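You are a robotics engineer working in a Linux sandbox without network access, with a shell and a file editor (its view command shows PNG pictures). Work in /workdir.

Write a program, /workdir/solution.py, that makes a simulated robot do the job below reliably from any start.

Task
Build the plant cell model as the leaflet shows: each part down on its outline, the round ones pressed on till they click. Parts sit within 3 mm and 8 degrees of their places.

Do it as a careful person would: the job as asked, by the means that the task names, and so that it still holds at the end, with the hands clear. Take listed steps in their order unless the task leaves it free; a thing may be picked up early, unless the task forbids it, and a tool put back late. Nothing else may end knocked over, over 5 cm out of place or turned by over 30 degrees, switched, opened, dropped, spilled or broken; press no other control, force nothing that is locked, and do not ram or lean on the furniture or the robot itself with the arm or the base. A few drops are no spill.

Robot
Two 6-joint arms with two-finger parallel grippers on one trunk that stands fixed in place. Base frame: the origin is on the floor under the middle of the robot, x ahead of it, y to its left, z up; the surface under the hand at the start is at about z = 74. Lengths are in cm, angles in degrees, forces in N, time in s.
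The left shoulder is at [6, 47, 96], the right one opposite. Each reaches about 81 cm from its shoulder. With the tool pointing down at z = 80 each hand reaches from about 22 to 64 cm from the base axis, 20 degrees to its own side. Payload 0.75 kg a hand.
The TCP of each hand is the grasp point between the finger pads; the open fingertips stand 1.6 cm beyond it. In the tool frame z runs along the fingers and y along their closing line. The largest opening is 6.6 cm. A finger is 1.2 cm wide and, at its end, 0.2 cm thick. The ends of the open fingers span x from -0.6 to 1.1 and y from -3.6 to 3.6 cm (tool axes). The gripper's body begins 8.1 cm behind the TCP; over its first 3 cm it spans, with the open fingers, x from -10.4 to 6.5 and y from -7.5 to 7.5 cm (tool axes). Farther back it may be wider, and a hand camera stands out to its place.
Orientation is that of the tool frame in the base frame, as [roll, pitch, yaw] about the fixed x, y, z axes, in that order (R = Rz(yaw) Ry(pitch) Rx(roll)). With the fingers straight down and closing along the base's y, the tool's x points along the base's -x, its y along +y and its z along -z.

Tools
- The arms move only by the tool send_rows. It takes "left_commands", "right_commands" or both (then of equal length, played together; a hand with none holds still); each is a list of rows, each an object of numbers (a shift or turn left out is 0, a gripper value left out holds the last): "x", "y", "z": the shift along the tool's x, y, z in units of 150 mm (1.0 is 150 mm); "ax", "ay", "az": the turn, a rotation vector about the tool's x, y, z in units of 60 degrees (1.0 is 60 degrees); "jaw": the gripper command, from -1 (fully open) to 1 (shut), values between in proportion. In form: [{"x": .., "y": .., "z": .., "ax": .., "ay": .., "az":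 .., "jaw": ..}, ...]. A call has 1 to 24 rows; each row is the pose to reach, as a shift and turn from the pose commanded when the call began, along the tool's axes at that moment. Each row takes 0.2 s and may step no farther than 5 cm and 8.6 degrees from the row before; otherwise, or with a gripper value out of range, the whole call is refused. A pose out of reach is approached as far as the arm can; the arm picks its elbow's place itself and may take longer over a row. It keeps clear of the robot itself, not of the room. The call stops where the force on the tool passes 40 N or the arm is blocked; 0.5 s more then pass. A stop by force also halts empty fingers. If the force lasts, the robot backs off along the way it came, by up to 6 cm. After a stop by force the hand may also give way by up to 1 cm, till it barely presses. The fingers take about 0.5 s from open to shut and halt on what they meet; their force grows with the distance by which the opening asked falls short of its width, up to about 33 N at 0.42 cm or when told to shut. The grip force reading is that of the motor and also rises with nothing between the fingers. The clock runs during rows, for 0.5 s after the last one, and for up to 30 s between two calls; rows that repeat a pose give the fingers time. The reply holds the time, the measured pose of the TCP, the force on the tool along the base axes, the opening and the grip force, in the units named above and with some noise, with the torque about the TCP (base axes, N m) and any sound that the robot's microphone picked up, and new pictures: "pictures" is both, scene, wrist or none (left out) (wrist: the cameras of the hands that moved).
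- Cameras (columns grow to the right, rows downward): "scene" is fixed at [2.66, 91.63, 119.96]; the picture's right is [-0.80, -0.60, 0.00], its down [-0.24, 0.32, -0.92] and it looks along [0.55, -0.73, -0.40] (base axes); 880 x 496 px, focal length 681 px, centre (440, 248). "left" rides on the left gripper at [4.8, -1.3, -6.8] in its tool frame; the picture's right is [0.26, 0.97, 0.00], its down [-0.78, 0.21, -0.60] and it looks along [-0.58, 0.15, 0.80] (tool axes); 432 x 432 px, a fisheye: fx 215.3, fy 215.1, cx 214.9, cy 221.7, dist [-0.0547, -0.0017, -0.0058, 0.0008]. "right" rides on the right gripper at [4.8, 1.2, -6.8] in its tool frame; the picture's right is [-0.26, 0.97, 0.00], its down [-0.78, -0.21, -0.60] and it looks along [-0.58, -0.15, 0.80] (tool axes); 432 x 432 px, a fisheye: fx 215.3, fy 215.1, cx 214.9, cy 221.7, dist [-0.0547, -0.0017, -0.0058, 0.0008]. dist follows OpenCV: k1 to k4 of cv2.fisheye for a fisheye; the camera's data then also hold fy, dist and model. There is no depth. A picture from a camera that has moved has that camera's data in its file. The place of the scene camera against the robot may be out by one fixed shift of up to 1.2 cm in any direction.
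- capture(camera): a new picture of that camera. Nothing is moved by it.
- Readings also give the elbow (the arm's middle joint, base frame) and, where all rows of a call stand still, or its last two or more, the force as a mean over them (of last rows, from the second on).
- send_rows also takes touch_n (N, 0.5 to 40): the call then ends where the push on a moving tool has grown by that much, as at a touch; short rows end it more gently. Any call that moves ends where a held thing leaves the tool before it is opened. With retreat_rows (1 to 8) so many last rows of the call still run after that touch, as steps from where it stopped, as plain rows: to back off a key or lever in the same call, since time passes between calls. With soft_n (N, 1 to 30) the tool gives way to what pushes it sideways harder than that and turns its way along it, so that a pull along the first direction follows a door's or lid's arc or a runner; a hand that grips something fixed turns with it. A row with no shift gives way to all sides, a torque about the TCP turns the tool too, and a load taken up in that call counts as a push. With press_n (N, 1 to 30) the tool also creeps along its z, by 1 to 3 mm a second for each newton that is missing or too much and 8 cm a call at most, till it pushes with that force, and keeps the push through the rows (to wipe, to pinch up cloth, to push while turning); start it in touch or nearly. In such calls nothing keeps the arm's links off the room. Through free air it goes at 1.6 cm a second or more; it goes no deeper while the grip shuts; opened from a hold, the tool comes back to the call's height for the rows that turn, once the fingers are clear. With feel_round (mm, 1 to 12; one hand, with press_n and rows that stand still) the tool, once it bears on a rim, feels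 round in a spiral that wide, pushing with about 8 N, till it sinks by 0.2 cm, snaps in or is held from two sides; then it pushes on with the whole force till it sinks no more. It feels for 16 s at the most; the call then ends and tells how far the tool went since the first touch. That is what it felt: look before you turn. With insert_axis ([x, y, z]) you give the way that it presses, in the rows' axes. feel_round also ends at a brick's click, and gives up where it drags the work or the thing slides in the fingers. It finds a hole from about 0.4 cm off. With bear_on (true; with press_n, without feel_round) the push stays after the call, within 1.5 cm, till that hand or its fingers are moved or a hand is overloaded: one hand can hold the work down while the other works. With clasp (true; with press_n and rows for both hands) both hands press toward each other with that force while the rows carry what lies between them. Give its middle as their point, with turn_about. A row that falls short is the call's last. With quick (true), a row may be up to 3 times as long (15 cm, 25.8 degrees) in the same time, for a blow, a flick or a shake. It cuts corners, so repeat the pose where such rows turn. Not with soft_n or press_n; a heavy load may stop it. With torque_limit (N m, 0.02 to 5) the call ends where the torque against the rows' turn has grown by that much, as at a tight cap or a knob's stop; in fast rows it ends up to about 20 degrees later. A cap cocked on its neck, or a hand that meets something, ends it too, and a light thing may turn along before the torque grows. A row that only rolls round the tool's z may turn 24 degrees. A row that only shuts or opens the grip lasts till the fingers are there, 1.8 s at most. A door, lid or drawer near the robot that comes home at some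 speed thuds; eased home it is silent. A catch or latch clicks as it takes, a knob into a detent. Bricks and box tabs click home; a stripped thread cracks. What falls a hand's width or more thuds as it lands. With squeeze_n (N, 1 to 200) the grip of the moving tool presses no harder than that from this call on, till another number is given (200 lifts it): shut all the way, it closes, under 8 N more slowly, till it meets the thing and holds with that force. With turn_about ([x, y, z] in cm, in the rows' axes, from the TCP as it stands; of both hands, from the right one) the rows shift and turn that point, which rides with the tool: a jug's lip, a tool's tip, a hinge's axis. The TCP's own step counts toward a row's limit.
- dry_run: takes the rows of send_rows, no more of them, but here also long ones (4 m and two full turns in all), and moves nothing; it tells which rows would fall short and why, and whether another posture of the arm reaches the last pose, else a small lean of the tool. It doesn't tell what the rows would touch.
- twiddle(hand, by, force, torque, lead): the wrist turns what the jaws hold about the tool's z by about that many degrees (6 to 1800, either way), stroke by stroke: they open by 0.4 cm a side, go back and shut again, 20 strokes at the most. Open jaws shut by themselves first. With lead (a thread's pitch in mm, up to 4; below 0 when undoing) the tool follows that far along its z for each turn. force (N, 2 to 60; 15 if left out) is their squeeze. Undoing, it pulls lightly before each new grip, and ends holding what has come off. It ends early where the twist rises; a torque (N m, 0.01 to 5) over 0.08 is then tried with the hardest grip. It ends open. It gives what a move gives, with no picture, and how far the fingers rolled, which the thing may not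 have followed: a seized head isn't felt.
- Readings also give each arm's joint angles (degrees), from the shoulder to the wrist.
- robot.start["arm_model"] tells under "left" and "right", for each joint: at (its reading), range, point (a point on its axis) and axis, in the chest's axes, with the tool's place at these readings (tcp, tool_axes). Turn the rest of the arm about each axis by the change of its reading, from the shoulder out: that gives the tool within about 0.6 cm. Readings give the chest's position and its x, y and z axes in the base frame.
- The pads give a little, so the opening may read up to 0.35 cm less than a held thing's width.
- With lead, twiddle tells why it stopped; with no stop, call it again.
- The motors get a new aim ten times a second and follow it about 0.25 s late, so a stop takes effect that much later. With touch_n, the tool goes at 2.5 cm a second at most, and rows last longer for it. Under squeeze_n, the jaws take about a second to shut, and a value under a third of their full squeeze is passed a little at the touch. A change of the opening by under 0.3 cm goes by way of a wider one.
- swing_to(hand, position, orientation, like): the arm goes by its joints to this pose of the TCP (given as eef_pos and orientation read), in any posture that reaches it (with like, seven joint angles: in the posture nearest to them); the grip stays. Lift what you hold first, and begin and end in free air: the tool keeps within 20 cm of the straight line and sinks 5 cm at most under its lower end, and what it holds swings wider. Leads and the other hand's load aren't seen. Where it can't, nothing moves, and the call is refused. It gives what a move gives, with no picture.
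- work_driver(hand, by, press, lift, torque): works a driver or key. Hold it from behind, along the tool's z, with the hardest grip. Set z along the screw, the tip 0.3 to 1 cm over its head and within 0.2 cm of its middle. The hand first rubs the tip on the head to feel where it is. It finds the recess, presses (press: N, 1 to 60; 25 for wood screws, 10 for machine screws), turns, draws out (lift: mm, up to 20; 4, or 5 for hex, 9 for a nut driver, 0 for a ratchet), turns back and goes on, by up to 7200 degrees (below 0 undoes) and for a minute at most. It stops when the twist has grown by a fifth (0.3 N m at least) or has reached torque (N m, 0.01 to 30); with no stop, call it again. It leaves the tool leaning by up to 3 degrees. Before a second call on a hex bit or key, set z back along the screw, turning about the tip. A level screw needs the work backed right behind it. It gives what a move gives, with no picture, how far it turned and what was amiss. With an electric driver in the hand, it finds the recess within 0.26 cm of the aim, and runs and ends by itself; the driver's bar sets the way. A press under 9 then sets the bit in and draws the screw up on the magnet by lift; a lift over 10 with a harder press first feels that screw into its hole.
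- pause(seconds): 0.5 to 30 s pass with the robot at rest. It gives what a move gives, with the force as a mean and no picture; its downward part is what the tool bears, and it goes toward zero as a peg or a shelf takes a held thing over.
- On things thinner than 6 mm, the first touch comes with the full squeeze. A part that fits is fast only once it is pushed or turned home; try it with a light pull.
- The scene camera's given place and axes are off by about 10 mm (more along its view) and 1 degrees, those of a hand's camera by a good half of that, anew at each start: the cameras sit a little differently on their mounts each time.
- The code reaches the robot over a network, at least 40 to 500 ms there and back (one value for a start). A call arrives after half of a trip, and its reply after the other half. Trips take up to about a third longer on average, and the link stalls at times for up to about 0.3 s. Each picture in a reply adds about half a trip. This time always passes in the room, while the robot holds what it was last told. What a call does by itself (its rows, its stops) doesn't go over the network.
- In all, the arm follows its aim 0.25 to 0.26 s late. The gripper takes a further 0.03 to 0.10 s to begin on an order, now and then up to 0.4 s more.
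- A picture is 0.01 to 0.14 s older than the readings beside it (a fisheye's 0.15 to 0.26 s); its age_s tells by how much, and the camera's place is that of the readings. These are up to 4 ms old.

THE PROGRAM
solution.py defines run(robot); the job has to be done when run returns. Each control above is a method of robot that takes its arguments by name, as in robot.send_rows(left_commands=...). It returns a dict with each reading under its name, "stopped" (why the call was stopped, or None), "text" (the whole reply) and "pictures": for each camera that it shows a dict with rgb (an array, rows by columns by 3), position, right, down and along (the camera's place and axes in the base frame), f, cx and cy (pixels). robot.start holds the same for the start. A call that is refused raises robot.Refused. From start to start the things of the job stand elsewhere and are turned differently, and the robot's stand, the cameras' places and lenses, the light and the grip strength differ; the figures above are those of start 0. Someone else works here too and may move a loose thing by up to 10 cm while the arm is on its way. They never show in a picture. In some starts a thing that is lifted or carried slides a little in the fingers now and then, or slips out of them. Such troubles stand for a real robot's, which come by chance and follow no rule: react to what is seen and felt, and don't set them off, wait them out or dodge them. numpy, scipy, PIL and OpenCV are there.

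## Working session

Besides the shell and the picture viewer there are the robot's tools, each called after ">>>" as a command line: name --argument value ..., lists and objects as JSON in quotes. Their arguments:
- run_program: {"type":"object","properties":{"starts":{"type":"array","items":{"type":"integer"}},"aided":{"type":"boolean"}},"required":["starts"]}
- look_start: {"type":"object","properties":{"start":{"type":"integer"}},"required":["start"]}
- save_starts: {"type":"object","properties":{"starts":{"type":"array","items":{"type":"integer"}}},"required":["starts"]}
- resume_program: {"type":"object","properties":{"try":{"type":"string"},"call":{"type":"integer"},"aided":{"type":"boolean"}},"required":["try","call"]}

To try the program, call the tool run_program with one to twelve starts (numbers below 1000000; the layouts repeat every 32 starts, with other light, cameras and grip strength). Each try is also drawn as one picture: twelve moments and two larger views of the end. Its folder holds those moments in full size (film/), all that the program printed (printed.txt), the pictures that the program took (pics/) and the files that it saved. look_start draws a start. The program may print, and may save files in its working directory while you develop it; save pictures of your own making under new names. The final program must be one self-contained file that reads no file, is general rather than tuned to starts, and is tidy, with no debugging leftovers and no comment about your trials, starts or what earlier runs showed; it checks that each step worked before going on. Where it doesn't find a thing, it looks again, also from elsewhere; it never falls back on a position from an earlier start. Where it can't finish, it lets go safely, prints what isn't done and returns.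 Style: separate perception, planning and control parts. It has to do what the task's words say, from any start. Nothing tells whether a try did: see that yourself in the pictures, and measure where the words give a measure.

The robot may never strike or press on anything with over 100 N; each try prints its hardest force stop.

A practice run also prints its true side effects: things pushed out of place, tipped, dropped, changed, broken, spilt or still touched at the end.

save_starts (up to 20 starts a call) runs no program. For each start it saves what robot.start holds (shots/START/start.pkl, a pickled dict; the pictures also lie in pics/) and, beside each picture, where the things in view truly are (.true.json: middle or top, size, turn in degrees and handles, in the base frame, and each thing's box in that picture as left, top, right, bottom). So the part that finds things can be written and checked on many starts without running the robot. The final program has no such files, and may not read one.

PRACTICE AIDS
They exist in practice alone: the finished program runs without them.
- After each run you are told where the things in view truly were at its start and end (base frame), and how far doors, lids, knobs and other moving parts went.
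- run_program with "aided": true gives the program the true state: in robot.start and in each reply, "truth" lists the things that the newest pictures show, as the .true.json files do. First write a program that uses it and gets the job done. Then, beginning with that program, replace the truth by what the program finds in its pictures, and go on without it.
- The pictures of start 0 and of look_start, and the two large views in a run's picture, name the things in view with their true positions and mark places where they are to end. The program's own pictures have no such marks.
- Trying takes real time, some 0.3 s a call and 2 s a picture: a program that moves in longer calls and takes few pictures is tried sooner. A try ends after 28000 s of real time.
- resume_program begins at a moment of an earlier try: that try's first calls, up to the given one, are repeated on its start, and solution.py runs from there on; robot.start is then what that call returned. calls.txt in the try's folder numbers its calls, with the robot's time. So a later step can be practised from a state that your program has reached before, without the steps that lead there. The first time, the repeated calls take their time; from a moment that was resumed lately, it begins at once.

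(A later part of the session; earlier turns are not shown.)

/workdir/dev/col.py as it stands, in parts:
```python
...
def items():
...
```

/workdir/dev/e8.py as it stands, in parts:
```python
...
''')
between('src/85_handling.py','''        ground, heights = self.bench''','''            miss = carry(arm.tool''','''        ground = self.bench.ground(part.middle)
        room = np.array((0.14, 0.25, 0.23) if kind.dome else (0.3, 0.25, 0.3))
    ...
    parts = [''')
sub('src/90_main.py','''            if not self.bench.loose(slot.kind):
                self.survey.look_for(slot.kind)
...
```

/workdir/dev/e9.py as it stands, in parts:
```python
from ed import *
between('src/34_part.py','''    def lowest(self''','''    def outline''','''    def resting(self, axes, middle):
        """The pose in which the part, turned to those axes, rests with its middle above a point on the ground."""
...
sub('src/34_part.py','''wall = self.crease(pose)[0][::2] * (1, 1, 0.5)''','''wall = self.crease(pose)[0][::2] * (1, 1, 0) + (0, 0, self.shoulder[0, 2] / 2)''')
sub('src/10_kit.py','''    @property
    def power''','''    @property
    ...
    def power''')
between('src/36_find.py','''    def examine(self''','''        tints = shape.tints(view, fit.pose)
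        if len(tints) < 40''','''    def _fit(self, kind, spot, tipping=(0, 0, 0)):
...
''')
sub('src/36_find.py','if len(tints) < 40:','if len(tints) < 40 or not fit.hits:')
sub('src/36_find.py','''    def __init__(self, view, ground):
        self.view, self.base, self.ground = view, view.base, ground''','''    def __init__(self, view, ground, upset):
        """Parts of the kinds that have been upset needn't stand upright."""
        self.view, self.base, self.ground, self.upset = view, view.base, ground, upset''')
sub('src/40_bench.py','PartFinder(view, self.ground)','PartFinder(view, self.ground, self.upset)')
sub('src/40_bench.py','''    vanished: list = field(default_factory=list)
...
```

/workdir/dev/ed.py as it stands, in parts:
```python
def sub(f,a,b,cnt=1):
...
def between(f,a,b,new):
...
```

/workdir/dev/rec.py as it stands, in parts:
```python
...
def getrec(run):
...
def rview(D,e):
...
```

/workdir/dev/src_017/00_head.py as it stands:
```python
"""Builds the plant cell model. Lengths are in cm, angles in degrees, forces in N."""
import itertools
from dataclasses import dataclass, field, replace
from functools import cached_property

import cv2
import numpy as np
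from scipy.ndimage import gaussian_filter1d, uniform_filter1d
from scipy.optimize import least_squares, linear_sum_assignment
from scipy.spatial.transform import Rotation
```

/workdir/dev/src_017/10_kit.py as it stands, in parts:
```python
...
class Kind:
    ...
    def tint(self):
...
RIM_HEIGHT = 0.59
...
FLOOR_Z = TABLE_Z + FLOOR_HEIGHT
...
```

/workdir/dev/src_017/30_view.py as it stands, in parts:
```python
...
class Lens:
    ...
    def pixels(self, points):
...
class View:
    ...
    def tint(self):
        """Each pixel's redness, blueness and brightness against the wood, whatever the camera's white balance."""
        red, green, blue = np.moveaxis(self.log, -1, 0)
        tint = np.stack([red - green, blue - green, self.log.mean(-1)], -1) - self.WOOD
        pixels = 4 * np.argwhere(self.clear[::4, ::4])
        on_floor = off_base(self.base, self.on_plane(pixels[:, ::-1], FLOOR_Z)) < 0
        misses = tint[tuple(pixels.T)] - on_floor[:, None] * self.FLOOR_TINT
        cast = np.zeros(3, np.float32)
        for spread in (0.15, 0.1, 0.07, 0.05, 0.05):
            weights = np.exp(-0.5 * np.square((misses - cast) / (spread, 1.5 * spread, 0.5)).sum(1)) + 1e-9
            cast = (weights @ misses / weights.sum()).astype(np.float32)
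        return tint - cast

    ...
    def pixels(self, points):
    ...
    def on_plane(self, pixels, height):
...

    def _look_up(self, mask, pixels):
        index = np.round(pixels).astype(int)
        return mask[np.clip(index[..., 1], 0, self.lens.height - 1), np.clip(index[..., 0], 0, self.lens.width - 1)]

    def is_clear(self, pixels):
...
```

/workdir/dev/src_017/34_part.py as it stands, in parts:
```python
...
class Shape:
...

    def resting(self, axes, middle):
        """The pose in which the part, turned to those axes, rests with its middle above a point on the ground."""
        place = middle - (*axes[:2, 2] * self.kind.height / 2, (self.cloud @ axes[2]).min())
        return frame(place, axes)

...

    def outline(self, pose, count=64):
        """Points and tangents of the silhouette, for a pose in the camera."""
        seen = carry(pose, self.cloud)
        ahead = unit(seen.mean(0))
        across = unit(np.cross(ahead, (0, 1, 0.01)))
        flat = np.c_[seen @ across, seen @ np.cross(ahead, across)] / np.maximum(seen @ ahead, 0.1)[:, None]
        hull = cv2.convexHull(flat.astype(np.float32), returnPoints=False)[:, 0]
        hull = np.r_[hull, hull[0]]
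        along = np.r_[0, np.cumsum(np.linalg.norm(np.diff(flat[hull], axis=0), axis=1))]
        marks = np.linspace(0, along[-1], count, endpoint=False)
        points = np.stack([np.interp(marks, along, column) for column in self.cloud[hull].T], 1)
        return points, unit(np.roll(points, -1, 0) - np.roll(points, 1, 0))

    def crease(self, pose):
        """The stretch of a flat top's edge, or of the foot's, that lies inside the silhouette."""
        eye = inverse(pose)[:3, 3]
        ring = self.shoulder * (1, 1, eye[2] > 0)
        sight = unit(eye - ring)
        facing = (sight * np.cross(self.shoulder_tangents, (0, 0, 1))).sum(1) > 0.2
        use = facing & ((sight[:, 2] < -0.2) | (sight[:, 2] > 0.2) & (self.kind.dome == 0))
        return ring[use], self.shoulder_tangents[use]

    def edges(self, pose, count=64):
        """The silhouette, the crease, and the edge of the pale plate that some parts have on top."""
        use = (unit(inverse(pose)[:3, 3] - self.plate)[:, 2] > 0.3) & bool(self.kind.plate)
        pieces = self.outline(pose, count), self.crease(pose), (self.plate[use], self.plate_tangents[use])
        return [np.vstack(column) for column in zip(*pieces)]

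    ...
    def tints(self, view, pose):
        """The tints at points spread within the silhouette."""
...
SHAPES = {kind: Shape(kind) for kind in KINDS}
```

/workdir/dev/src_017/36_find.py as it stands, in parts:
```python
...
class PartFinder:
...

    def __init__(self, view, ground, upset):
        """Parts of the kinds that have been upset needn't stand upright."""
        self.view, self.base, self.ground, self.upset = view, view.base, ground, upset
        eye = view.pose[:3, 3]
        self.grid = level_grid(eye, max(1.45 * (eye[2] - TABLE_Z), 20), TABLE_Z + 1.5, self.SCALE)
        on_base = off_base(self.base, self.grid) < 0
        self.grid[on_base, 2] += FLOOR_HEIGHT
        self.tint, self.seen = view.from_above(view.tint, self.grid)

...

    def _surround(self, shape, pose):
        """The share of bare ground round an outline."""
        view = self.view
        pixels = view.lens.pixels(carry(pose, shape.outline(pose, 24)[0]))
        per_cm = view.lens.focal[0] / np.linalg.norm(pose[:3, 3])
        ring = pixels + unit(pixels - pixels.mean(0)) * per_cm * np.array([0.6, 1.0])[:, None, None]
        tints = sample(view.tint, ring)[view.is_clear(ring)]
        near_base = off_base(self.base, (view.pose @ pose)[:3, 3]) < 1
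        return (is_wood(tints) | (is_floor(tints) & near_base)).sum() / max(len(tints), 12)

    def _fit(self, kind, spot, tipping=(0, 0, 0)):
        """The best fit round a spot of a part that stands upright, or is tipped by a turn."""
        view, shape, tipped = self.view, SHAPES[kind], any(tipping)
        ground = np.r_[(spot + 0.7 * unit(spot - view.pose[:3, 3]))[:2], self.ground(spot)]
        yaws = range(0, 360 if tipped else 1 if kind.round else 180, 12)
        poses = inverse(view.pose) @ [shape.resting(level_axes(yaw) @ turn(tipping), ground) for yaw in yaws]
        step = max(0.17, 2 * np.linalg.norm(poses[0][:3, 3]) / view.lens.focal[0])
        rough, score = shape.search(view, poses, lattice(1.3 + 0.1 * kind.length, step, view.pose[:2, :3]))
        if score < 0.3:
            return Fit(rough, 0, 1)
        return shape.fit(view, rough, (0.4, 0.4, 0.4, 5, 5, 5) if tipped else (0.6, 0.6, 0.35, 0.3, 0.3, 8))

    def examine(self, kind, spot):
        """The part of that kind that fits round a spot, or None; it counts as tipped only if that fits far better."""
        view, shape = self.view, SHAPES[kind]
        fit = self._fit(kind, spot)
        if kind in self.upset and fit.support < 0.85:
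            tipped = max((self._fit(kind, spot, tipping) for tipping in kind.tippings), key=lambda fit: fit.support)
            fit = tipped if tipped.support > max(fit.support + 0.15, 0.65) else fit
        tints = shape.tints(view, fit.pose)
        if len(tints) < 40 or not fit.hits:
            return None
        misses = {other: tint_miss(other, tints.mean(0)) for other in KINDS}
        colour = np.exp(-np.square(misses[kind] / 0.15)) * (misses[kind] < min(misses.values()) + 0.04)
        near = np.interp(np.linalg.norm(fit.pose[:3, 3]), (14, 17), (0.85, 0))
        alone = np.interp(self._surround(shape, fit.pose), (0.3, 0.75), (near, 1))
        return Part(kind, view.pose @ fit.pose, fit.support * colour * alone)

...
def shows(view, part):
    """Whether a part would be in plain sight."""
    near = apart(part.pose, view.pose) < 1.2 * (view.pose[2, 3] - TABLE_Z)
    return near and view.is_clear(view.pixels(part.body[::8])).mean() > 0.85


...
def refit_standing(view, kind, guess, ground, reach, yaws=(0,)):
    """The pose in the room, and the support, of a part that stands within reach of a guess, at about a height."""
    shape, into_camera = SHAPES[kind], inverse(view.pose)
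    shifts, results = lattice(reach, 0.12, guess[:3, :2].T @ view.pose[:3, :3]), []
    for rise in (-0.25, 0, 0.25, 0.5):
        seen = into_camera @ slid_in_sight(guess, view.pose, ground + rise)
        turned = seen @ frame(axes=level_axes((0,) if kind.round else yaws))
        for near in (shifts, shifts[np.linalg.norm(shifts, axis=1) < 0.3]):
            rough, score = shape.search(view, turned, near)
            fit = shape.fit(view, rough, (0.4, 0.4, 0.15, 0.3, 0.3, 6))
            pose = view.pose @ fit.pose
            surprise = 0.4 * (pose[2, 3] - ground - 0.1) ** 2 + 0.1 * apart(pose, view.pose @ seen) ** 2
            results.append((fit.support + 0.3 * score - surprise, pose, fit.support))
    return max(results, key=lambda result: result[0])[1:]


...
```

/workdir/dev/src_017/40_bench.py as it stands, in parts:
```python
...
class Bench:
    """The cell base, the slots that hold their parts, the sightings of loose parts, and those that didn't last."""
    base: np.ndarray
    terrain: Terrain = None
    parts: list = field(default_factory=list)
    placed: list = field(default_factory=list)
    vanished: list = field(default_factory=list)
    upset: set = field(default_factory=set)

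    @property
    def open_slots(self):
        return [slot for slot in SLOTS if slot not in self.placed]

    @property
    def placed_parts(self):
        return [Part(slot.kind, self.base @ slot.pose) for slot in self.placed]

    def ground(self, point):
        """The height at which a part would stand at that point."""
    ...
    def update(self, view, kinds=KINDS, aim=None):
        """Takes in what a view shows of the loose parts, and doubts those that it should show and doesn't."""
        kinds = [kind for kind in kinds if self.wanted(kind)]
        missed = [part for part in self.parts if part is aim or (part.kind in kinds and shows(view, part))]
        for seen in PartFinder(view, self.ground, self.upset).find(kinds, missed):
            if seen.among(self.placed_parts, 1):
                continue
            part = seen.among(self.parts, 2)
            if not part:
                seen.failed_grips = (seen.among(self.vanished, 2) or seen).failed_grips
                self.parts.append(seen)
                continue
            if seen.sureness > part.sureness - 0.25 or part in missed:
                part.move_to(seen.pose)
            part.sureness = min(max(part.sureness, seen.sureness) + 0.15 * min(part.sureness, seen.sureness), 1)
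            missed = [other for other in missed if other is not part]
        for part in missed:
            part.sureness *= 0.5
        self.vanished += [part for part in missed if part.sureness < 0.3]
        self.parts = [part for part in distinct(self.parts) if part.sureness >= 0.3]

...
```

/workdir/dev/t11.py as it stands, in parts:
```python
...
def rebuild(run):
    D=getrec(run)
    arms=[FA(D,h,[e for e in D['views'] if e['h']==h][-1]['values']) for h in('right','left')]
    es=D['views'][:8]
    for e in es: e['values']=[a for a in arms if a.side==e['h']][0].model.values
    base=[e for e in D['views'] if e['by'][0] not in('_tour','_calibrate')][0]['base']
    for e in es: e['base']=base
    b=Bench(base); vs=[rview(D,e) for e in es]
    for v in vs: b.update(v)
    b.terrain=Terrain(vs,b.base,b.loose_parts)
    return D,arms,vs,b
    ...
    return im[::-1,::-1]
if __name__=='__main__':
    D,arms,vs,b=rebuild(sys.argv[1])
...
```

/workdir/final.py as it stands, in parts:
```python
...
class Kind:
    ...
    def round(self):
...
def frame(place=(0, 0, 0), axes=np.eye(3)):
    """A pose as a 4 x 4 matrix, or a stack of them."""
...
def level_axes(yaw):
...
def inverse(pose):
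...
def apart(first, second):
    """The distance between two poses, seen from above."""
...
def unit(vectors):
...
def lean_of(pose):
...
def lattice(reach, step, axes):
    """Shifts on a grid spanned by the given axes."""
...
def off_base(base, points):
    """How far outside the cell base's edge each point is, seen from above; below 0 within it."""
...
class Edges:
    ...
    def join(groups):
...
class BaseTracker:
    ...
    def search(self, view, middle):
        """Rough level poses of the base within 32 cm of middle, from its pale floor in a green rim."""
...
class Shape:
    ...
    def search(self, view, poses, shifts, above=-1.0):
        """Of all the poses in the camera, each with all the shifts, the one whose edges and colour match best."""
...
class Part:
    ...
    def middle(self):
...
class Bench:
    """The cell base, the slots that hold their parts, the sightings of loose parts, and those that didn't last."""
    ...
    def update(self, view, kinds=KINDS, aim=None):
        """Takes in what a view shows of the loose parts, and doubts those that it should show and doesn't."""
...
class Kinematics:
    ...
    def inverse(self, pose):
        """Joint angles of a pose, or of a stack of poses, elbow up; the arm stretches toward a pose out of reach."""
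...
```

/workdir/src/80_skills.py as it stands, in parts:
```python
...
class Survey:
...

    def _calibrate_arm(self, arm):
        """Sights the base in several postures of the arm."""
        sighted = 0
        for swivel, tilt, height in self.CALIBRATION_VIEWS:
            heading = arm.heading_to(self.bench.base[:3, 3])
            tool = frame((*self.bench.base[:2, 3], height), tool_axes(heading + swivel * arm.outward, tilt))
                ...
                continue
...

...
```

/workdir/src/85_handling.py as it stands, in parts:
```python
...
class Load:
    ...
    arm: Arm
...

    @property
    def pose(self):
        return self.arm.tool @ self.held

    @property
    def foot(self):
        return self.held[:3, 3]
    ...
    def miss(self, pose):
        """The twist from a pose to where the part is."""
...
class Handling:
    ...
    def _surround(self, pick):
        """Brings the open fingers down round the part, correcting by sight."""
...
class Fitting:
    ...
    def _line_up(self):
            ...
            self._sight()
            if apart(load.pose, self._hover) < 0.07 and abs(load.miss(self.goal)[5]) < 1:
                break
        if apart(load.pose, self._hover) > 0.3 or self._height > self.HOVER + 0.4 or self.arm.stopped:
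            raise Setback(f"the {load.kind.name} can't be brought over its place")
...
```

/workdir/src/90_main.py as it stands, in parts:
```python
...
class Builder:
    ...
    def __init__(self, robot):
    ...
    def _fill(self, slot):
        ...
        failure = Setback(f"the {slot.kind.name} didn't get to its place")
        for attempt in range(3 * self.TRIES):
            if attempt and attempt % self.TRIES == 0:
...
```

View /workdir/v/r.png

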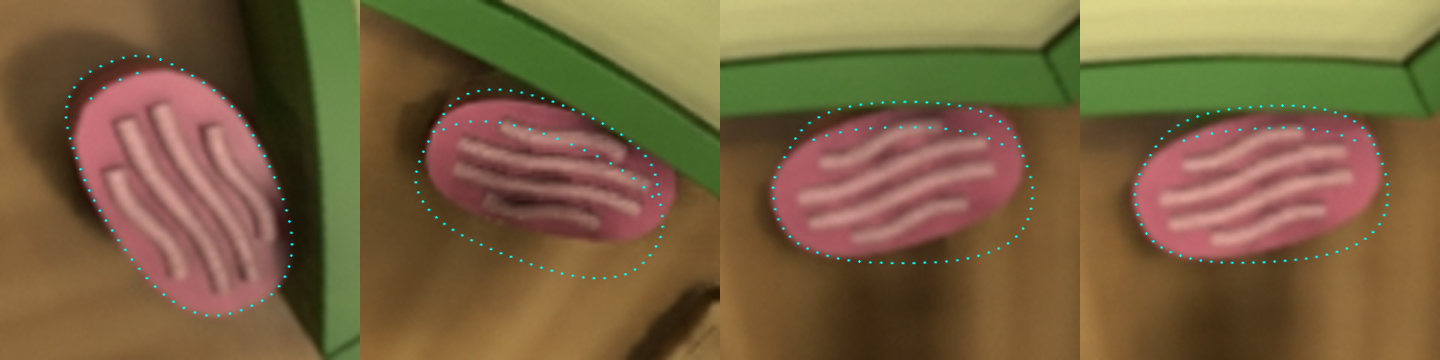

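```bash
cd /workdir; awk '$1>=44 && $1<=104' runs/018_start78/log.txt | grep -v "NO BASE\|  vesicl\|  yellow\|  teal\|  nucle\|  vacuol\|  chloro\|  mitoch\|  golgi\|inhand" | cut -c1-150; echo; awk '$1>=388 && $1<=430' runs/018_start78/log.txt | grep -v "inhand" | cut -c1-110;  echo; awk '$1>=306 && $1<=332' runs/018_start75/log.txt | cut -c1-150
```

```text
  56  136 base (52.4,7.0,76.00 y-90 l0) sights 10 worst [0.73 0.89 1.51]
  56  136    starch (83.4,-12.7,74.29 y0 l0)0.61 (47.7,-36.1,74.12 y-10 l0)0.60 (84.8,33.9,74.22 y0 l0)0.50
  56  136 pull 16.4 left ['nucleus']
  56  136 TAKE nucleus left (34.4,14.4,74.26 y2 l0) h2 t0 skew 0 gap 6.6/0.8 cost 3.0
  60  152     stand _surround [ 0.03  0.01  0.02 -0.42] 0.95 (34.7,14.4,73.95 y1 l0) TRUE [35.0, 14.5] z74.0 y128 l0
  62  154     stand _close_on [ 0.    0.05 -0.02  2.  ] 0.92 (34.7,14.4,73.96 y4 l0) TRUE [35.0, 14.6] z74.0 y128 l0
  63  155   held [0.24 0.05 2.34] gap 4.84
  63  155 SET (44.0,32.0,74.60 y0 l0) h-2 t0
  77  183 pulled (37.1,7.3,76.00 y-90 l0)
  77  183 SETBACK _move_part the starch grain is out of reach
  77  183 TAKE starch grain right (47.7,-36.1,74.12 y-10 l0) h-85 t0 skew -0 gap 4.2/0.38 cost 4.8
  82  195     stand _surround [ 0.03 -0.08 -0.11 -8.2 ] 1.00 (47.8,-36.1,74.29 y-18 l0) TRUE [48.7, -35.9] z74.0 y-38 l0
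  84  198     settle [ 0.01 -0.08 -0.04]
  85  198     stand _surround [-0.02 -0.02 -0.17 -9.07] 0.94 (47.8,-36.0,74.29 y-19 l0) TRUE [48.7, -35.9] z74.0 y-38 l0
  87  201     stand _close_on [ 0.11  0.06  0.07 -9.54] 0.89 (47.9,-36.0,74.46 y-20 l0) TRUE [48.8, -35.8] z74.0 y-38 l1
  88  202   held [0.42 0.12 2.  ] gap 2.11
  88  202 SET (26.0,-10.0,74.00 y90 l0) h25 t0
  93  214 TAKE starch grain left (26.1,-9.8,74.00 y90 l0) h-90 t15 skew 0 gap 4.2/0.38 cost 0.5
  99  226     stand _surround [ 0.14  0.02  0.03 -1.7 ] 0.86 (26.8,-10.2,74.06 y88 l0) TRUE [27.1, -10.1] z74.0 y72 l0
 101  228     stand _close_on [ 0.14 -0.03  0.05  0.62] 0.98 (26.8,-10.1,74.08 y91 l0) TRUE [27.1, -10.0] z74.0 y72 l0
 102  230   held [0.73 0.03 1.9 ] gap 2.04
 102  230 FIT 0 h-45 t15
 104  234 SETBACK _sight the cell base or the held part has moved
 104  234 FIT 0 h-45 t14

 388  674     stand _surround [ 0.02  0.01 -0.01 -0.  ] 0.93 (38.1,-34.4,73.87 y129 l0) TRUE [39.1, -34.3] z74
 390  676     stand _close_on [ 0.07  0.   -0.06 -0.19] 0.98 (38.1,-34.4,73.87 y129 l0) TRUE [39.1, -34.3] z74
 391  678   held [0.69 0.   2.29] gap 2.04
 391  678 FIT 10 h76 t15
 393  683     sight [ 0.26 -0.13  3.95 -0.47 -0.26  0.2 ] 294 0.88
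 397  690     settle [ 0.01 -0.06  0.21]
 398  690     sight [ 0.22 -0.14  1.63 -0.17  0.16  0.06] 284 0.90
 398  690 SETBACK run the chloroplast can't be brought over its place
 398  690 FIT 10 h76 t15
 400  692     sight [-0.14  0.07  2.98  0.08  0.05 -0.3 ] 288 0.87
 404  698     settle [ 0.09  0.03 -0.05]
 405  698     sight [ 0.23 -0.24  1.28 -0.63  0.25 -0.07] 261 0.86
 409  704     settle [-0.05 -0.06 -0.26]
 410  704     sight [ 0.14 -0.05  0.95 -0.14  0.4   0.21] 268 0.89
 410  704     hover [ 0.01  0.02 -0.1 ]
 411  707     lower 1 [ 0.05 -0.07  0.71] [-12.1, -12.4, -1.1]
 413  708     sight [ 0.06 -0.18  1.22  0.15  1.11  0.42] 260 0.85
 415  711     settle [0.04 0.02 0.03]
 416  711     sight [ 0.2  -0.11  1.28  0.53  0.51 -0.18] 268 0.87
 416  711     hover [ 0.02  0.   -0.  ]
 417  714     lower 1 [-0.15  0.14  0.64] [-2.9, -3.7, 0.1]
 419  715     sight [-0.01  0.07  1.42  0.95  1.19 -0.03] 274 0.89
 422  720     settle [ 0.02  0.02 -0.09]
 423  720     sight [ 0.19 -0.11  1.17  0.25  0.71 -0.1 ] 270 0.88
 423  720     hover [ 0.03 -0.02 -0.  ]
 424  722     lower 1 [ 0.12 -0.03  0.66] [10.4, 10.0, -1.7]
 426  724     sight [ 0.3  -0.16  1.53  0.58  0.75  0.05] 274 0.88
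 430  730     settle [0.16 0.22 0.33]

 306  577     seat 0.86
 306  577   OK 9 TRUE [47.2, 3.1] z76.0 y98 l0 slot[0.1 0. ] 0
 306  577 TAKE chloroplast right (49.7,-19.7,73.89 y170 l0) h-10 t0 skew 0 gap 4.1/1.2 cost 3.8
 311  588     stand _surround [-0.04 -0.02  0.01  0.15] 0.89 (49.8,-19.7,73.90 y171 l0) TRUE [49.3, -19.6] z74.0 y-10 l0
 313  595     stand _close_on [ 0.03 -0.36 -0.02  3.02] 0.97 (49.8,-19.4,73.94 y174 l0) TRUE [49.3, -19.3] z74.0 y-6 l1
 315  598 SETBACK take the grip on the chloroplast didn't hold
 315  598 TAKE chloroplast right (49.8,-19.4,73.94 y174 l0) h84 t0 skew 90 gap 6.0/0.62 cost 5.1
 319  606     stand _surround [ 0.01  0.01  0.02 -0.35] 0.79 (49.7,-19.4,73.96 y174 l0) TRUE [49.3, -19.3] z74.0 y-6 l0
 321  609     stand _close_on [ 0.02 -0.02 -0.01  0.33] 0.73 (49.6,-19.4,73.97 y174 l0) TRUE [49.2, -19.3] z74.0 y-6 l0
 322  610   held [0.41 0.02 2.35] gap 3.89
 322  610 SET (48.0,-26.0,74.60 y-135 l0) h135 t0
 324  617 SETBACK set_down there is something under the chloroplast
 324  617 SET (44.0,-26.0,74.60 y-135 l0) h135 t0
 328  625 TAKE chloroplast right (50.7,-24.2,74.51 y36 l0) h36 t10 skew 0 gap 4.1/0.62 cost 0.5
```

```bash
cd /workdir; grep "  chloro" runs/018_start75/log.txt | head -2 | cut -c1-200; awk '$1>=328 && $1<=345' runs/018_start75/log.txt | cut -c1-150 | head; grep "TAKE chloro" runs/018_start75/log.txt | cut -c1-100; cd dev; python3 - <<'E'
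from rec import *
D=getrec('018_start75')
for i in range(320,329):
    n,k,r=D['calls'][i]; print(i+1,n,len(k.get('right_commands',[])),r.get('right_eef_pos'),r.get('right_orientation'),r.get('right_wrist_force'),r.get('right_finger_gap'),r.get('stopped'))
for n in (306,311,319,321,330,333):
    e=min(D['views'],key=lambda e:abs(e['n']-n)); print(e['n'],[(t['centre'],t['yaw']) for t in e['truth'] if 'chloro' in t['name']])
E
```

```text
  44  117    chloro (52.5,18.6,74.62 y23 l0)1.00 (55.7,-23.8,74.21 y37 l0)1.00 (49.7,-19.7,73.89 y170 l0)1.00
 328  625 TAKE chloroplast right (50.7,-24.2,74.51 y36 l0) h36 t10 skew 0 gap 4.1/0.62 cost 0.5
 333  634     stand _surround [ 0.03  0.02 -0.    0.06] 0.90 (51.4,-23.8,74.48 y36 l0) TRUE [50.9, -23.8] z74.6 y-144 l0
 335  637     stand _close_on [ 0.04  0.01 -0.04  0.4 ] 0.87 (51.3,-23.7,74.51 y37 l0) TRUE [50.9, -23.7] z74.6 y-144 l0
 336  639   held [0.44 0.01 2.34] gap 2.04
 336  639 FIT 10 h74 t10
 338  642     inhand [ 0.03 -0.01 -0.03  0.03  0.22 -0.01] 0.88
 338  642     sight [ 0.02  0.02  3.36 -0.24  0.13 -0.18] 263 0.92
 342  649     settle [ 0.03 -0.02  0.08]
 343  649     inhand [ 0.02 -0.01 -0.02  0.01  0.02 -0.13] 0.88
 343  649     sight [ 0.21 -0.2   1.35 -0.5   0.14 -0.23] 231 0.91
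 285  541 TAKE chloroplast left (52.5,18.6,74.62 y23 l0) h23 t15 skew 0 gap 4.1/0.62 cost 1.0
 306  577 TAKE chloroplast right (49.7,-19.7,73.89 y170 l0) h-10 t0 skew 0 gap 4.1/1.2 cost 3.8
 315  598 TAKE chloroplast right (49.8,-19.4,73.94 y174 l0) h84 t0 skew 90 gap 6.0/0.62 cost 5.1
 328  625 TAKE chloroplast right (50.7,-24.2,74.51 y36 l0) h36 t10 skew 0 gap 4.1/0.62 cost 0.5
 359  670 TAKE chloroplast right (44.0,-25.9,74.48 y-135 l0) h45 t0 skew 0 gap 4.1/0.62 cost 0.0
321 capture 0 None None None None None
322 send_rows 1 [49.34, -19.29, 76.38] [177.4, 0.5, -96.9] [1.8, 1.2, 0.4] 3.89 None
323 send_rows 18 [47.24, -25.92, 78.86] [179.0, 2.1, -46.4] [-8.4, -4.6, -1.3] 3.89 None
324 send_rows 8 [47.99, -25.59, 78.45] [-179.2, 1.5, -46.3] [-7.3, -3.8, 13.2] 3.89 None
325 send_rows 9 [43.09, -26.0, 78.52] [178.8, 2.1, -46.6] [-3.6, -2.0, -2.6] 3.89 None
326 send_rows 7 [43.36, -25.89, 76.91] [178.8, 1.8, -46.6] [1.7, 1.0, 0.4] 3.89 None
327 send_rows 1 [43.35, -25.86, 76.92] [178.8, 1.8, -46.7] [1.5, 2.0, -1.4] 5.02 None
328 send_rows 6 [43.37, -25.75, 80.96] [178.9, 1.9, -46.4] [2.6, 0.8, -0.4] 5.02 None
329 send_rows 19 [50.6, -24.36, 80.75] [178.0, 8.8, -145.5] [1.0, 0.0, -3.1] 4.1 None
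306 [([55.2, -23.6, 75.5], -143.0), ([47.2, 3.1, 76.9], 98.0), ([49.3, -19.6, 74.9], -10.0)]
311 [([55.2, -23.6, 75.5], -143.0), ([47.2, 3.1, 76.9], 98.0), ([49.3, -19.6, 74.9], -10.0)]
319 [([50.3, -24.1, 75.5], -144.0), ([47.2, 3.1, 76.9], 98.0), ([49.3, -19.3, 74.9], -6.0)]
321 [([50.3, -24.1, 75.5], -144.0), ([47.2, 3.1, 76.9], 98.0), ([49.2, -19.3, 74.9], -6.0)]
330 [([50.9, -23.8, 75.5], -144.0), ([47.2, 3.1, 76.9], 98.0), ([43.6, -25.9, 75.5], 45.0)]
333 [([50.9, -23.8, 75.5], -144.0), ([47.2, 3.1, 76.9], 98.0), ([43.6, -25.9, 75.5], 45.0)]
```

```bash
cd /workdir; python3 - <<'E'
import re,glob,os
for run in sorted(glob.glob('runs/01[2-8]_*')):
    if '016' in run: continue
    L=open(run+'/log.txt').read().split('\n'); out=[]; ctx=''
    for l in L:
        w=l[10:].split()
        if not w: continue
        if w[0]=='TAKE': kind=w[1][:5]
        if w[0] in('FIT','lower','feel'): ctx=w[0]
        if w[0]=='inhand':
            v=[float(x) for x in re.search(r'\[(.*?)\]',l).group(1).split()]
            if ctx=='FIT' and (max(map(abs,v[:3]))>.13 or max(map(abs,v[3:]))>2.2): out.append(f"{kind}@{l[:4].strip()}:"+','.join(f'{x:.1f}' for x in v))
    if out: print(run[5:],*out)
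E
```

```text
012_start2 chlor@357:-0.1,0.0,-0.2,0.0,0.4,-0.1
013_start0 chlor@415:0.1,0.0,0.0,-0.0,-3.3,0.1
013_start3 yello@143:-0.4,0.0,-0.2,0.2,5.4,-0.0
013_start4 vesic@121:-0.1,-0.0,-0.3,-2.0,2.0,-0.0 teal@211:0.1,0.0,-0.2,0.0,-0.5,-0.1
013_start7 yello@177:0.1,0.0,-0.4,0.0,-1.8,0.0
014_start10 mitoc@303:0.3,0.0,-0.0,0.0,-0.2,4.1
014_start12 vesic@120:0.1,-0.1,-0.1,-2.5,-5.4,0.0
014_start15 mitoc@303:-0.1,0.0,-0.5,-0.0,2.0,0.2 nucle@459:0.1,-0.1,-0.2,0.0,0.0,-0.0
014_start8 vesic@98:0.3,-0.2,-0.0,-8.5,-14.9,-0.1 teal@233:-0.5,-0.1,-0.0,0.3,-6.8,7.9 golgi@301:0.2,-0.0,-0.2,-0.0,-0.3,-0.1
015_start35 teal@203:0.0,0.1,-0.2,0.0,-0.3,0.3 golgi@259:0.0,-0.0,0.0,0.0,0.1,-2.5 nucle@551:0.0,-0.0,-0.1,0.3,-0.0,0.0
015_start38 vesic@150:0.2,0.1,-0.2,2.6,-4.0,0.2 golgi@238:0.0,-0.0,-0.0,-0.0,-0.1,-3.0 vacuo@478:0.0,0.0,-0.5,0.6,-0.5,-0.0
015_start40 vesic@87:0.4,-0.2,-0.2,-10.6,-13.7,-0.0
015_start43 chlor@360:0.1,0.0,0.0,-0.0,0.1,5.2
015_start44 vesic@136:-0.1,-0.2,-0.3,-9.2,0.6,0.1
017_start33 chlor@390:-0.1,0.0,-0.2,-0.0,0.4,-0.2
017_start39 nucle@382:0.1,-0.1,-0.2,-0.5,-0.2,-0.0
017_start45 chlor@623:0.0,0.4,0.1,-10.9,2.2,-2.6 chlor@1260:0.0,-1.2,-0.1,-0.8,-0.1,0.3 chlor@1543:0.0,0.5,-0.2,-1.3,-0.3,-0.2 chlor@1660:-0.0,1.1,-0.3,-0.6,-0.5,-0.0
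017_start46 nucle@495:0.0,-0.0,-0.2,-0.0,0.3,-0.0
018_start70 golgi@244:-0.1,0.0,0.1,-0.0,0.0,-3.2
018_start78 mitoc@275:0.0,-0.0,-0.1,0.0,-0.4,0.5
018_start96 chlor@439:-0.0,-0.0,-0.1,-0.0,0.4,0.3
```

```bash
cd /workdir/dev && grep -n "on_plane" ../src/*.py; cat > t13.py <<'E'
# survey quality on recorded tours: per run, weakest true sighting and strongest false one
from t11 import *
from multiprocessing import Pool
def one(run):
    D=getrec(run); es=[e for e in D['views'] if e['by'][0]=='_tour' and e['by'][1]!='<genexpr>'][:8]
    vals={h:[e for e in D['views'] if e['h']==h][-1]['values'] for h in('right','left')}
    base=[e for e in D['views'] if e['by'][0] not in('_tour','_calibrate','_calibrate_arm')][0]['base']
    b=Bench(base); truth={}
    for e in es:
        e['values']=vals[e['h']]; e['base']=base; b.update(rview(D,e))
        for t in e['truth']:
            if not any(np.hypot(*np.subtract(t['centre'][:2],c))<1 for c in truth.setdefault(t['name'],[])): truth[t['name']].append(t['centre'][:2])
    T=[];F=[]
    for p in b.parts:
        ok=any(p.kind.name in n and np.hypot(*(p.middle[:2]-c))<2.5 for n,cs in truth.items() for c in cs)
        (T if ok else F).append((round(p.sureness,2),p.kind.name[:5],*np.round(p.middle[:2]).astype(int).tolist()))
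    f=lambda L:' '.join(f'{s:.2f}{k}({x},{y})' for s,k,x,y in L)
    return f"{run[4:]} n={len(T)} weak: {f([t for t in sorted(T) if t[0]<.85])} | false: {f([t for t in sorted(F)[::-1] if t[0]>.42 or t[2]<70])}"
if __name__=='__main__':
    with Pool(2) as P:
        for r in P.imap(one,sys.argv[1:]): print(r,flush=True)
E
time OMP_NUM_THREADS=1 python3 t13.py $(ls ../runs | grep ^018)
```

```text
../src/30_view.py:80:        on_floor = off_base(self.base, self.on_plane(pixels[:, ::-1], FLOOR_Z)) < 0
../src/30_view.py:110:    def on_plane(self, pixels, height):
start45 n=15 weak:  | false: 0.38starc(55,-36)
start66 n=15 weak: 0.50teal (52,37) 0.56mitoc(56,44) 0.84mitoc(68,38) | false: 0.57starc(85,30) 0.34starc(41,38)
start70 n=15 weak: 0.70starc(45,-48) 0.83mitoc(37,-24) 0.84mitoc(33,-8) | false: 0.68starc(69,3) 0.50mitoc(80,11) 0.38chlor(41,-28)
start72 n=15 weak: 0.54starc(51,-25) | false: 0.47starc(86,35) 0.36starc(48,-15) 0.34starc(40,24)
start73 n=15 weak: 0.84golgi(47,-31) | false: 0.32starc(54,-37) 0.32chlor(40,-78) 0.31starc(61,-37)
start74 n=15 weak:  | false: 0.61starc(69,12)
start75 n=15 weak: 0.82starc(67,-32) | false: 0.46starc(11,-69) 0.30starc(44,-20)
start76 n=15 weak: 0.53starc(31,5) | false: 0.39chlor(42,13) 0.39chlor(42,-79) 0.33yello(54,-77)
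start77 n=15 weak: 0.81starc(49,-23) | false: 0.43starc(62,-36) 0.32chlor(40,-79)
start78 n=15 weak: 0.60starc(48,-36) | false: 0.61starc(83,-13) 0.50starc(85,34)
start79 n=15 weak:  | false: 0.65mitoc(80,31)
start96 n=15 weak: 0.74mitoc(45,-31) | false: 0.45starc(90,41)
real	2m29.573s
user	4m44.637s
sys	0m6.367s
```

```bash
cd /workdir/dev && python3 - <<'E'
from ed import *
sub('src/00_head.py','import itertools\n','import itertools\nfrom copy import copy\n')
sub('src/30_view.py','''        pixels = 4 * np.argwhere(self.clear[::4, ::4])
        on_floor = off_base(self.base, self.on_plane(pixels[:, ::-1], FLOOR_Z)) < 0
        misses = tint[tuple(pixels.T)] - on_floor[:, None] * self.FLOOR_TINT
''','''        on_floor = self._off_base(FLOOR_Z) < 0
        misses = (tint - on_floor[..., None] * self.FLOOR_TINT)[::4, ::4][self.clear[::4, ::4]]
''')
between('src/30_view.py','    def on_plane(self','    def _look_up','''    def _off_base(self, height):
        """How far outside the cell base each pixel's ray comes down to a height."""
        rays = self.lens.all_rays @ self.pose[:3, :3].T
        lengths = (height - self.pose[2, 3]) / np.minimum(rays[..., 2:], -1e-3)
        return off_base(self.base, self.pose[:3, 3] + lengths * rays)

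    @cached_property
    def _beside_base(self):
        view = copy(self)
        view.tint, view.grain = self.tint, self.grain
        view.clear = self.clear & (self._off_base(FLOOR_Z + RIM_HEIGHT) > 0.3)
        return view

    def toward(self, point):
        """The view of a part at a point: beside the cell base, what that hides is left out."""
        return self if off_base(self.base, point) < 0 else self._beside_base

''')
# the finder, without tipped parts
sub('src/36_find.py','''    def __init__(self, view, ground, upset):
        """Parts of the kinds that have been upset needn't stand upright."""
        self.view, self.base, self.ground, self.upset = view, view.base, ground, upset
''','''    def __init__(self, view, ground):
        self.view, self.base, self.ground = view, view.base, ground
''')
sub('src/36_find.py','''    def _surround(self, shape, pose):
        """The share of bare ground round an outline."""
        view = self.view
''','''    def _surround(self, view, shape, pose):
        """The share of bare ground round an outline."""
''')
between('src/36_find.py','    def _fit(self, kind, spot','        tints = shape.tints(view, fit.pose)','''    def examine(self, kind, spot):
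        """The part of that kind that fits round a spot, or None."""
        view, shape = self.view.toward(spot), SHAPES[kind]
        foot = np.r_[(spot + 0.7 * unit(spot - view.pose[:3, 3]))[:2], self.ground(spot)]
        poses = inverse(view.pose) @ frame(foot, level_axes(np.arange(0, 1 if kind.round else 180, 12)))
        step = max(0.17, 2 * np.linalg.norm(poses[0, :3, 3]) / view.lens.focal[0])
        rough, score = shape.search(view, poses, lattice(1.3 + 0.1 * kind.length, step, view.pose[:2, :3]))
        if score < 0.3:
            return None
        fit = shape.fit(view, rough, (0.6, 0.6, 0.35, 0.3, 0.3, 8))
''')
sub('src/36_find.py','if len(tints) < 40 or not fit.hits:','if len(tints) < 40:')
sub('src/36_find.py','self._surround(shape, fit.pose)','self._surround(view, shape, fit.pose)')
sub('src/36_find.py','return near and view.is_clear(','return near and view.toward(part.middle).is_clear(')
sub('src/36_find.py','''    shape, into_camera = SHAPES[kind], inverse(view.pose)
    shifts''','''    view, shape, into_camera = view.toward(guess[:3, 3]), SHAPES[kind], inverse(view.pose)
    shifts''')
sub('src/36_find.py','''    @property
    def upright(self):
        return lean_of(self.pose) < 8

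''','')
between('src/34_part.py','    def resting(self','    def outline(self','')
between('src/34_part.py','    def crease(self','    def edges(self','''    def crease(self, pose):
        """The stretch of a flat top's edge that lies inside the silhouette."""
        sight = unit(inverse(pose)[:3, 3] - self.shoulder)
        facing = (sight * np.cross(self.shoulder_tangents, (0, 0, 1))).sum(1) > 0.2
        use = facing & (sight[:, 2] > 0.2) & (self.kind.dome == 0)
        return self.shoulder[use], self.shoulder_tangents[use]

''')
between('src/10_kit.py','    @property\n    def tippings','    @property\n    def power','')
sub('src/40_bench.py','    upset: set = field(default_factory=set)\n','')
sub('src/40_bench.py','self.ground, self.upset)','self.ground)')
sub('src/85_handling.py',"if apart(load.pose, self._hover) < 0.07 and abs(load.miss(self.goal)[5]) < 1:","if apart(load.pose, self._hover) < 0.07 and abs(load.miss(self.goal)[5]) < 1 and not self._held_up:")
sub('src/85_handling.py',"> 0.3 or self._height > self.HOVER + 0.4 or self.arm.stopped:","> 0.3 or self._held_up or self.arm.stopped:")
sub('src/85_handling.py','''    @property
    def _hover(self):''','''    @property
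    def _held_up(self):
        return self._height > self.HOVER + 0.4

    @property
    def _hover(self):''')
sub('src/90_main.py','range(3 * self.TRIES)','range(5 * self.TRIES)')
sub('dev/v3.py',',set())',')')
E
python3 v3.py 018_start96 golgi 218 232 265 273 221 236 268 276; time OMP_NUM_THREADS=1 python3 t13.py $(ls ../runs | grep ^018)
```

```text
218 [([39.4, -4.4, 74.1], 13, np.float64(0.89))] [([39.6, -4.7, 74.9], -167.0)]
232 [([39.5, -4.3, 73.9], 14, np.float64(0.9))] [([39.6, -4.7, 74.9], -167.0)]
265 [([39.5, -4.4, 74.1], 14, np.float64(0.82))] [([39.6, -4.7, 74.9], -167.0)]
273 [([39.4, -4.4, 74.1], 14, np.float64(0.81))] [([39.6, -4.7, 74.9], -167.0)]
221 [([39.5, -4.4, 73.9], 14, np.float64(0.91))] [([39.6, -4.7, 74.9], -167.0)]
236 [([39.5, -4.4, 74.1], 13, np.float64(0.87))] [([39.6, -4.7, 74.9], -167.0)]
268 [([39.5, -4.4, 73.9], 13, np.float64(0.83))] [([39.6, -4.7, 74.9], -167.0)]
276 [([39.5, -4.4, 73.9], 14, np.float64(0.85))] [([39.6, -4.7, 74.9], -167.0)]
start45 n=15 weak:  | false: 0.38starc(55,-36)
start66 n=15 weak: 0.50teal (52,37) 0.56mitoc(56,44) 0.84mitoc(68,38) | false: 0.57starc(85,30) 0.34starc(41,38)
start70 n=15 weak: 0.70starc(45,-48) 0.83mitoc(37,-24) 0.84mitoc(33,-8) | false: 0.68starc(69,3) 0.50mitoc(80,11) 0.38chlor(41,-28)
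start72 n=15 weak: 0.54starc(51,-25) | false: 0.47starc(86,35) 0.36starc(48,-15) 0.34starc(40,24)
start73 n=15 weak: 0.84golgi(47,-31) | false: 0.32starc(54,-37) 0.32chlor(40,-78) 0.31starc(61,-37)
start74 n=15 weak:  | false: 0.61starc(69,12)
start75 n=15 weak: 0.82starc(67,-32) | false: 0.46starc(11,-69) 0.30starc(44,-20)
start76 n=15 weak: 0.53starc(31,5) | false: 0.39chlor(42,13) 0.39chlor(42,-79) 0.33yello(54,-77)
start77 n=15 weak: 0.81starc(49,-23) | false: 0.43starc(62,-36) 0.32chlor(40,-79)
start78 n=15 weak: 0.60starc(48,-36) | false: 0.61starc(83,-13) 0.50starc(85,34)
start79 n=15 weak:  | false: 0.65mitoc(80,31)
start96 n=15 weak: 0.74mitoc(45,-31) | false: 0.45starc(90,41)
real	2m46.008s
user	5m18.162s
sys	0m4.778s
```

View /workdir/v/r.png

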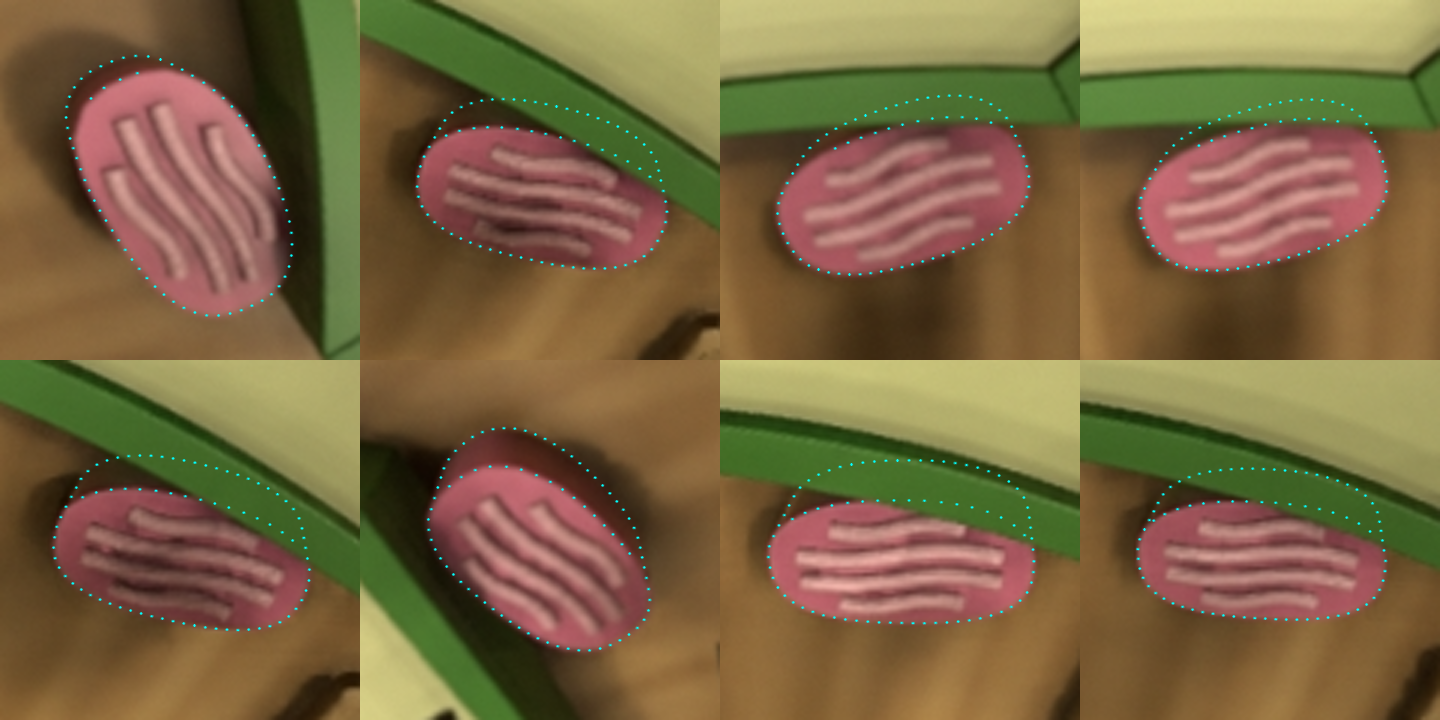

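```bash
cd /workdir/dev && cat drop.py; echo ----; cat dropstat.py | head -30
```

```text
# ---- development only: my own drops, to see how parts land ----
RNG=None; DROP=None
_send0=Arm._send
def _send(s,steps,gap=None,**o):
    global DROP
    if DROP is not None and len(steps)>3:
        k=int(RNG.integers(2,len(steps))); w=DROP; DROP=None
        rows=[dict(zip(("x","y","z","ax","ay","az"),(st/(15,15,15,60,60,60)).tolist())) for st in steps[:k+2]]
        for r in rows[k-1:]: r['jaw']=float(np.clip(1-2*(w+.6)/WIDEST_GAP,-1,1))
        s._call(s.robot.send_rows,**{s.side+'_commands':rows})
        R.p('DROPPED at',_pose(s.tool),'row',k,'of',len(steps))
        s.stopped='the thing has left the tool'; s._lose_aim(); return False
    return _send0(s,steps,gap,**o)
Arm._send=_send
----
def _build(s):
    global DROP,RNG,BLD
    BLD=s; RNG=np.random.default_rng(int(s.arms[0].joints.sum()*1000)%9999)
    s.hands.wake(); s.survey.run(); force=RNG.random()<.5; R.p('FORCE',force)
    for part in list(s.bench.loose_parts):
        try:
            slot=RNG.choice([x for x in SLOTS if x.kind==part.kind]); route=Route(s.arms,s.bench,slot,part); pick=route.pick(part,s.hands.active)
            if pick.cost>9: continue
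            load=s.handling.take(pick); arm=load.arm
            if force:
                arm.move(raised(arm.tool,5))
                sp=route.spots; sp=sp[np.argsort(abs(np.linalg.norm(sp[:,:2]-arm.kinematics.shoulder[:2],axis=1)-42)+.2*np.linalg.norm(sp-arm.tool[:3,3],axis=1))[0]]
                h=arm.heading_to(sp); best=min(((strain(arm,T),i,T) for i,T in enumerate(frame(sp+(0,0,5.5),tool_axes(h+a,0)@turn(r)) for a in(-90,-45,0,45,90) for r in([(50,0,0),(-50,0,0)] if not part.kind.round else [(0,50,0),(0,-50,0),(50,0,0),(-50,0,0)]))))
                s.hands.go(arm,frame(sp+(0,0,9),tool_axes(heading_of(best[2]),0))); arm.move(raised(best[2],3)); arm.move(best[2]); arm.grip(load.width+1.5); arm.move(raised(arm.tool,4))
            else:
                put=route.put(arm,load.held,True); DROP=load.width
                try: s.handling.carry(load,raised(put.pose,3.2))
                except Slipped: pass
                DROP=None; arm.grip(6.6)
            at=load.pose[:3,3]; s.bench.parts=[p for p in s.bench.parts if apart(p.pose,load.pose)>1]
            for sw in(0,60,-60):
                s.hands.look_at(np.r_[at[:2],75],sw)
                ts=[t for t in R.truth or [] if part.kind.name in t['name']]
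                if ts:
                    t=min(ts,key=lambda t:np.linalg.norm(np.array(t['centre'][:2])-at[:2])); 
                    if sw==0: R.p('LANDED',part.kind.name,np.array(t['centre'])-(*at[:2],0),'tilt',t['tilt'],'onbase',off_base(s.bench.base,np.array(t['centre']))<0)
                    at=np.array(t['centre']); _note('landed',part.kind.name,t)
            s.bench.parts.append(Part(part.kind,level_frame(*at[:2],s.bench.ground(at),0)))
        except Setback as e: R.p('skip',e)
Builder.build=_build
```

```bash
cd /workdir; grep -h "  ! " runs/0*/log.txt | cut -c11- | sed -E 's/[0-9.]+/N/g' | sort | uniq -c | sort -rn | head -20; grep -rhoi ".\{60\}left the tool.\{40\}" runs/*/printed.txt runs/*/calls.txt runs/*/log.txt 2>/dev/null | head -3
```

```text
    238    ! send_rows  snap
     23    ! send_rows  pop
     19    ! send_rows it sank and bears again, or is held from two sides snap
     18    ! send_rows it sank and bears again, or is held from two sides 
      7    ! send_rows stopped in row N (right hand): it sank and bears again, or is held from two sides; the commanded pose is now the measured one snap
      4    ! send_rows stopped in row N (right hand): it sank and bears again, or is held from two sides; the commanded pose is now the measured one 
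      3    ! send_rows stopped in row N (right hand): the force on the tool passed its limit at N N (the readings are from after the stop); the commanded pose is now the measured one 
      3    ! send_rows stopped in row N (left hand): the force on the tool passed its limit at N N (the readings are from after the stop); the commanded pose is now the measured one 
      3    ! send_rows   row N (row N: joint N at its end (N is at the shoulder); short by N cm and N degrees)
      1 nd_rows stopped in row N (left hand): the held thing left the tool; the commanded pose is now the measured one []
      1 nd_rows stopped in row N (left hand): the held thing left the tool; the commanded pose is now the measured one ['stopped in row N (left hand): the held thing left the tool; the commanded pose is now the measured one']
      1 end_rows None ['heard: snap']
      1    ! send_rows stopped in row N (right hand): the held thing left the tool; the commanded pose is now the measured one 
      1    ! send_rows stopped in row N (left hand): it sank and bears again, or is held from two sides; the commanded pose is now the measured one snap
      1    ! send_rows stopped in row N (left hand): it sank and bears again, or is held from two sides; the commanded pose is now the measured one 
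      1    ! send_rows   row N (row N: the arm would meet the robot's body; short by N cm and N degrees)
      1    ! send_rows   row N (row N: the arm can't take that pose from this posture; short by N cm and N degrees)
! 87 send_rows stopped in row 5 (left hand): the held thing left the tool; the commanded pose is now the measured
! 92 send_rows stopped in row 4 (left hand): the held thing left the tool; the commanded pose is now the measured
  ! send_rows stopped in row 6 (right hand): the held thing left the tool; the commanded pose is now the measured
```

```bash
cd /workdir; grep -l "left the tool" runs/*/log.txt runs/*/printed.txt 2>/dev/null; for f in $(grep -l "left the tool" runs/*/log.txt); do echo == $f; grep -B4 -A1 "left the tool" $f | cut -c1-170; done | head -40
```

```text
runs/006_start11/log.txt
runs/007_start2/log.txt
runs/008_start12/log.txt
== runs/006_start11/log.txt
== nucleus [60.6, 34.9, 76.0] 92.0
at [ 0.17 -0.01  0.18 -0.1   0.46  0.28]
at [-0.08  0.08 -0.09 -0.17 -0.04  0.08]
gap 0.43 32.9
   ! 87 send_rows stopped in row 5 (left hand): the held thing left the tool; the commanded pose is now the measured one ['stopped in row 5 (left hand): the held thing le
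hover err [-0.19  0.22  1.06] 136 47
== runs/007_start2/log.txt
above mitochondrion [68.4 37.4 74.9] -40 20 [-0.74 -0.32 -0.97  0.8  -0.62 -0.39]
above yellow reticulum [37.1 40.  74.9] 0 0 [-0.15 -0.38 -0.61  1.02 -0.35  0.11]
above mitochondrion [56.6 43.9 74.9] 0 0 [-0.2  -0.05 -0.82  0.27 -0.76 -0.05]
rim left 0 0.81 [-0.17  0.1  -0.56 -0.66 -0.28 -0.29] [-4.9  4.4 -0.2]
   ! 92 send_rows stopped in row 4 (left hand): the held thing left the tool; the commanded pose is now the measured one []
dragged 11.20664978280142 False 0.0 [ 9.46 -0.23  1.27] [-0.82  9.43 -1.27 -1.66 -0.85 -0.28] [-7.1 12.3  1.3]
== runs/008_start12/log.txt
  99  230     stand _surround [ 0.03  0.    0.   -0.25] 0.94 (60.0,-16.9,74.54 y-0 l0) TRUE [60.0, -17.3] z74.6 y173 l0
 101  232     stand _check_gr [-0.71 -0.46  0.04 -0.53] 0.63 (59.3,-17.4,74.58 y-1 l0) TRUE [59.2, -17.7] z74.6 y-152 l9
 101  232   held [ 1.53 -0.04  1.75] gap 1.39
 101  232 FIT 2 h44 t15
 102  234    ! send_rows stopped in row 6 (right hand): the held thing left the tool; the commanded pose is now the measured one 
 102  234 SETBACK fit the vesicle slipped out
```

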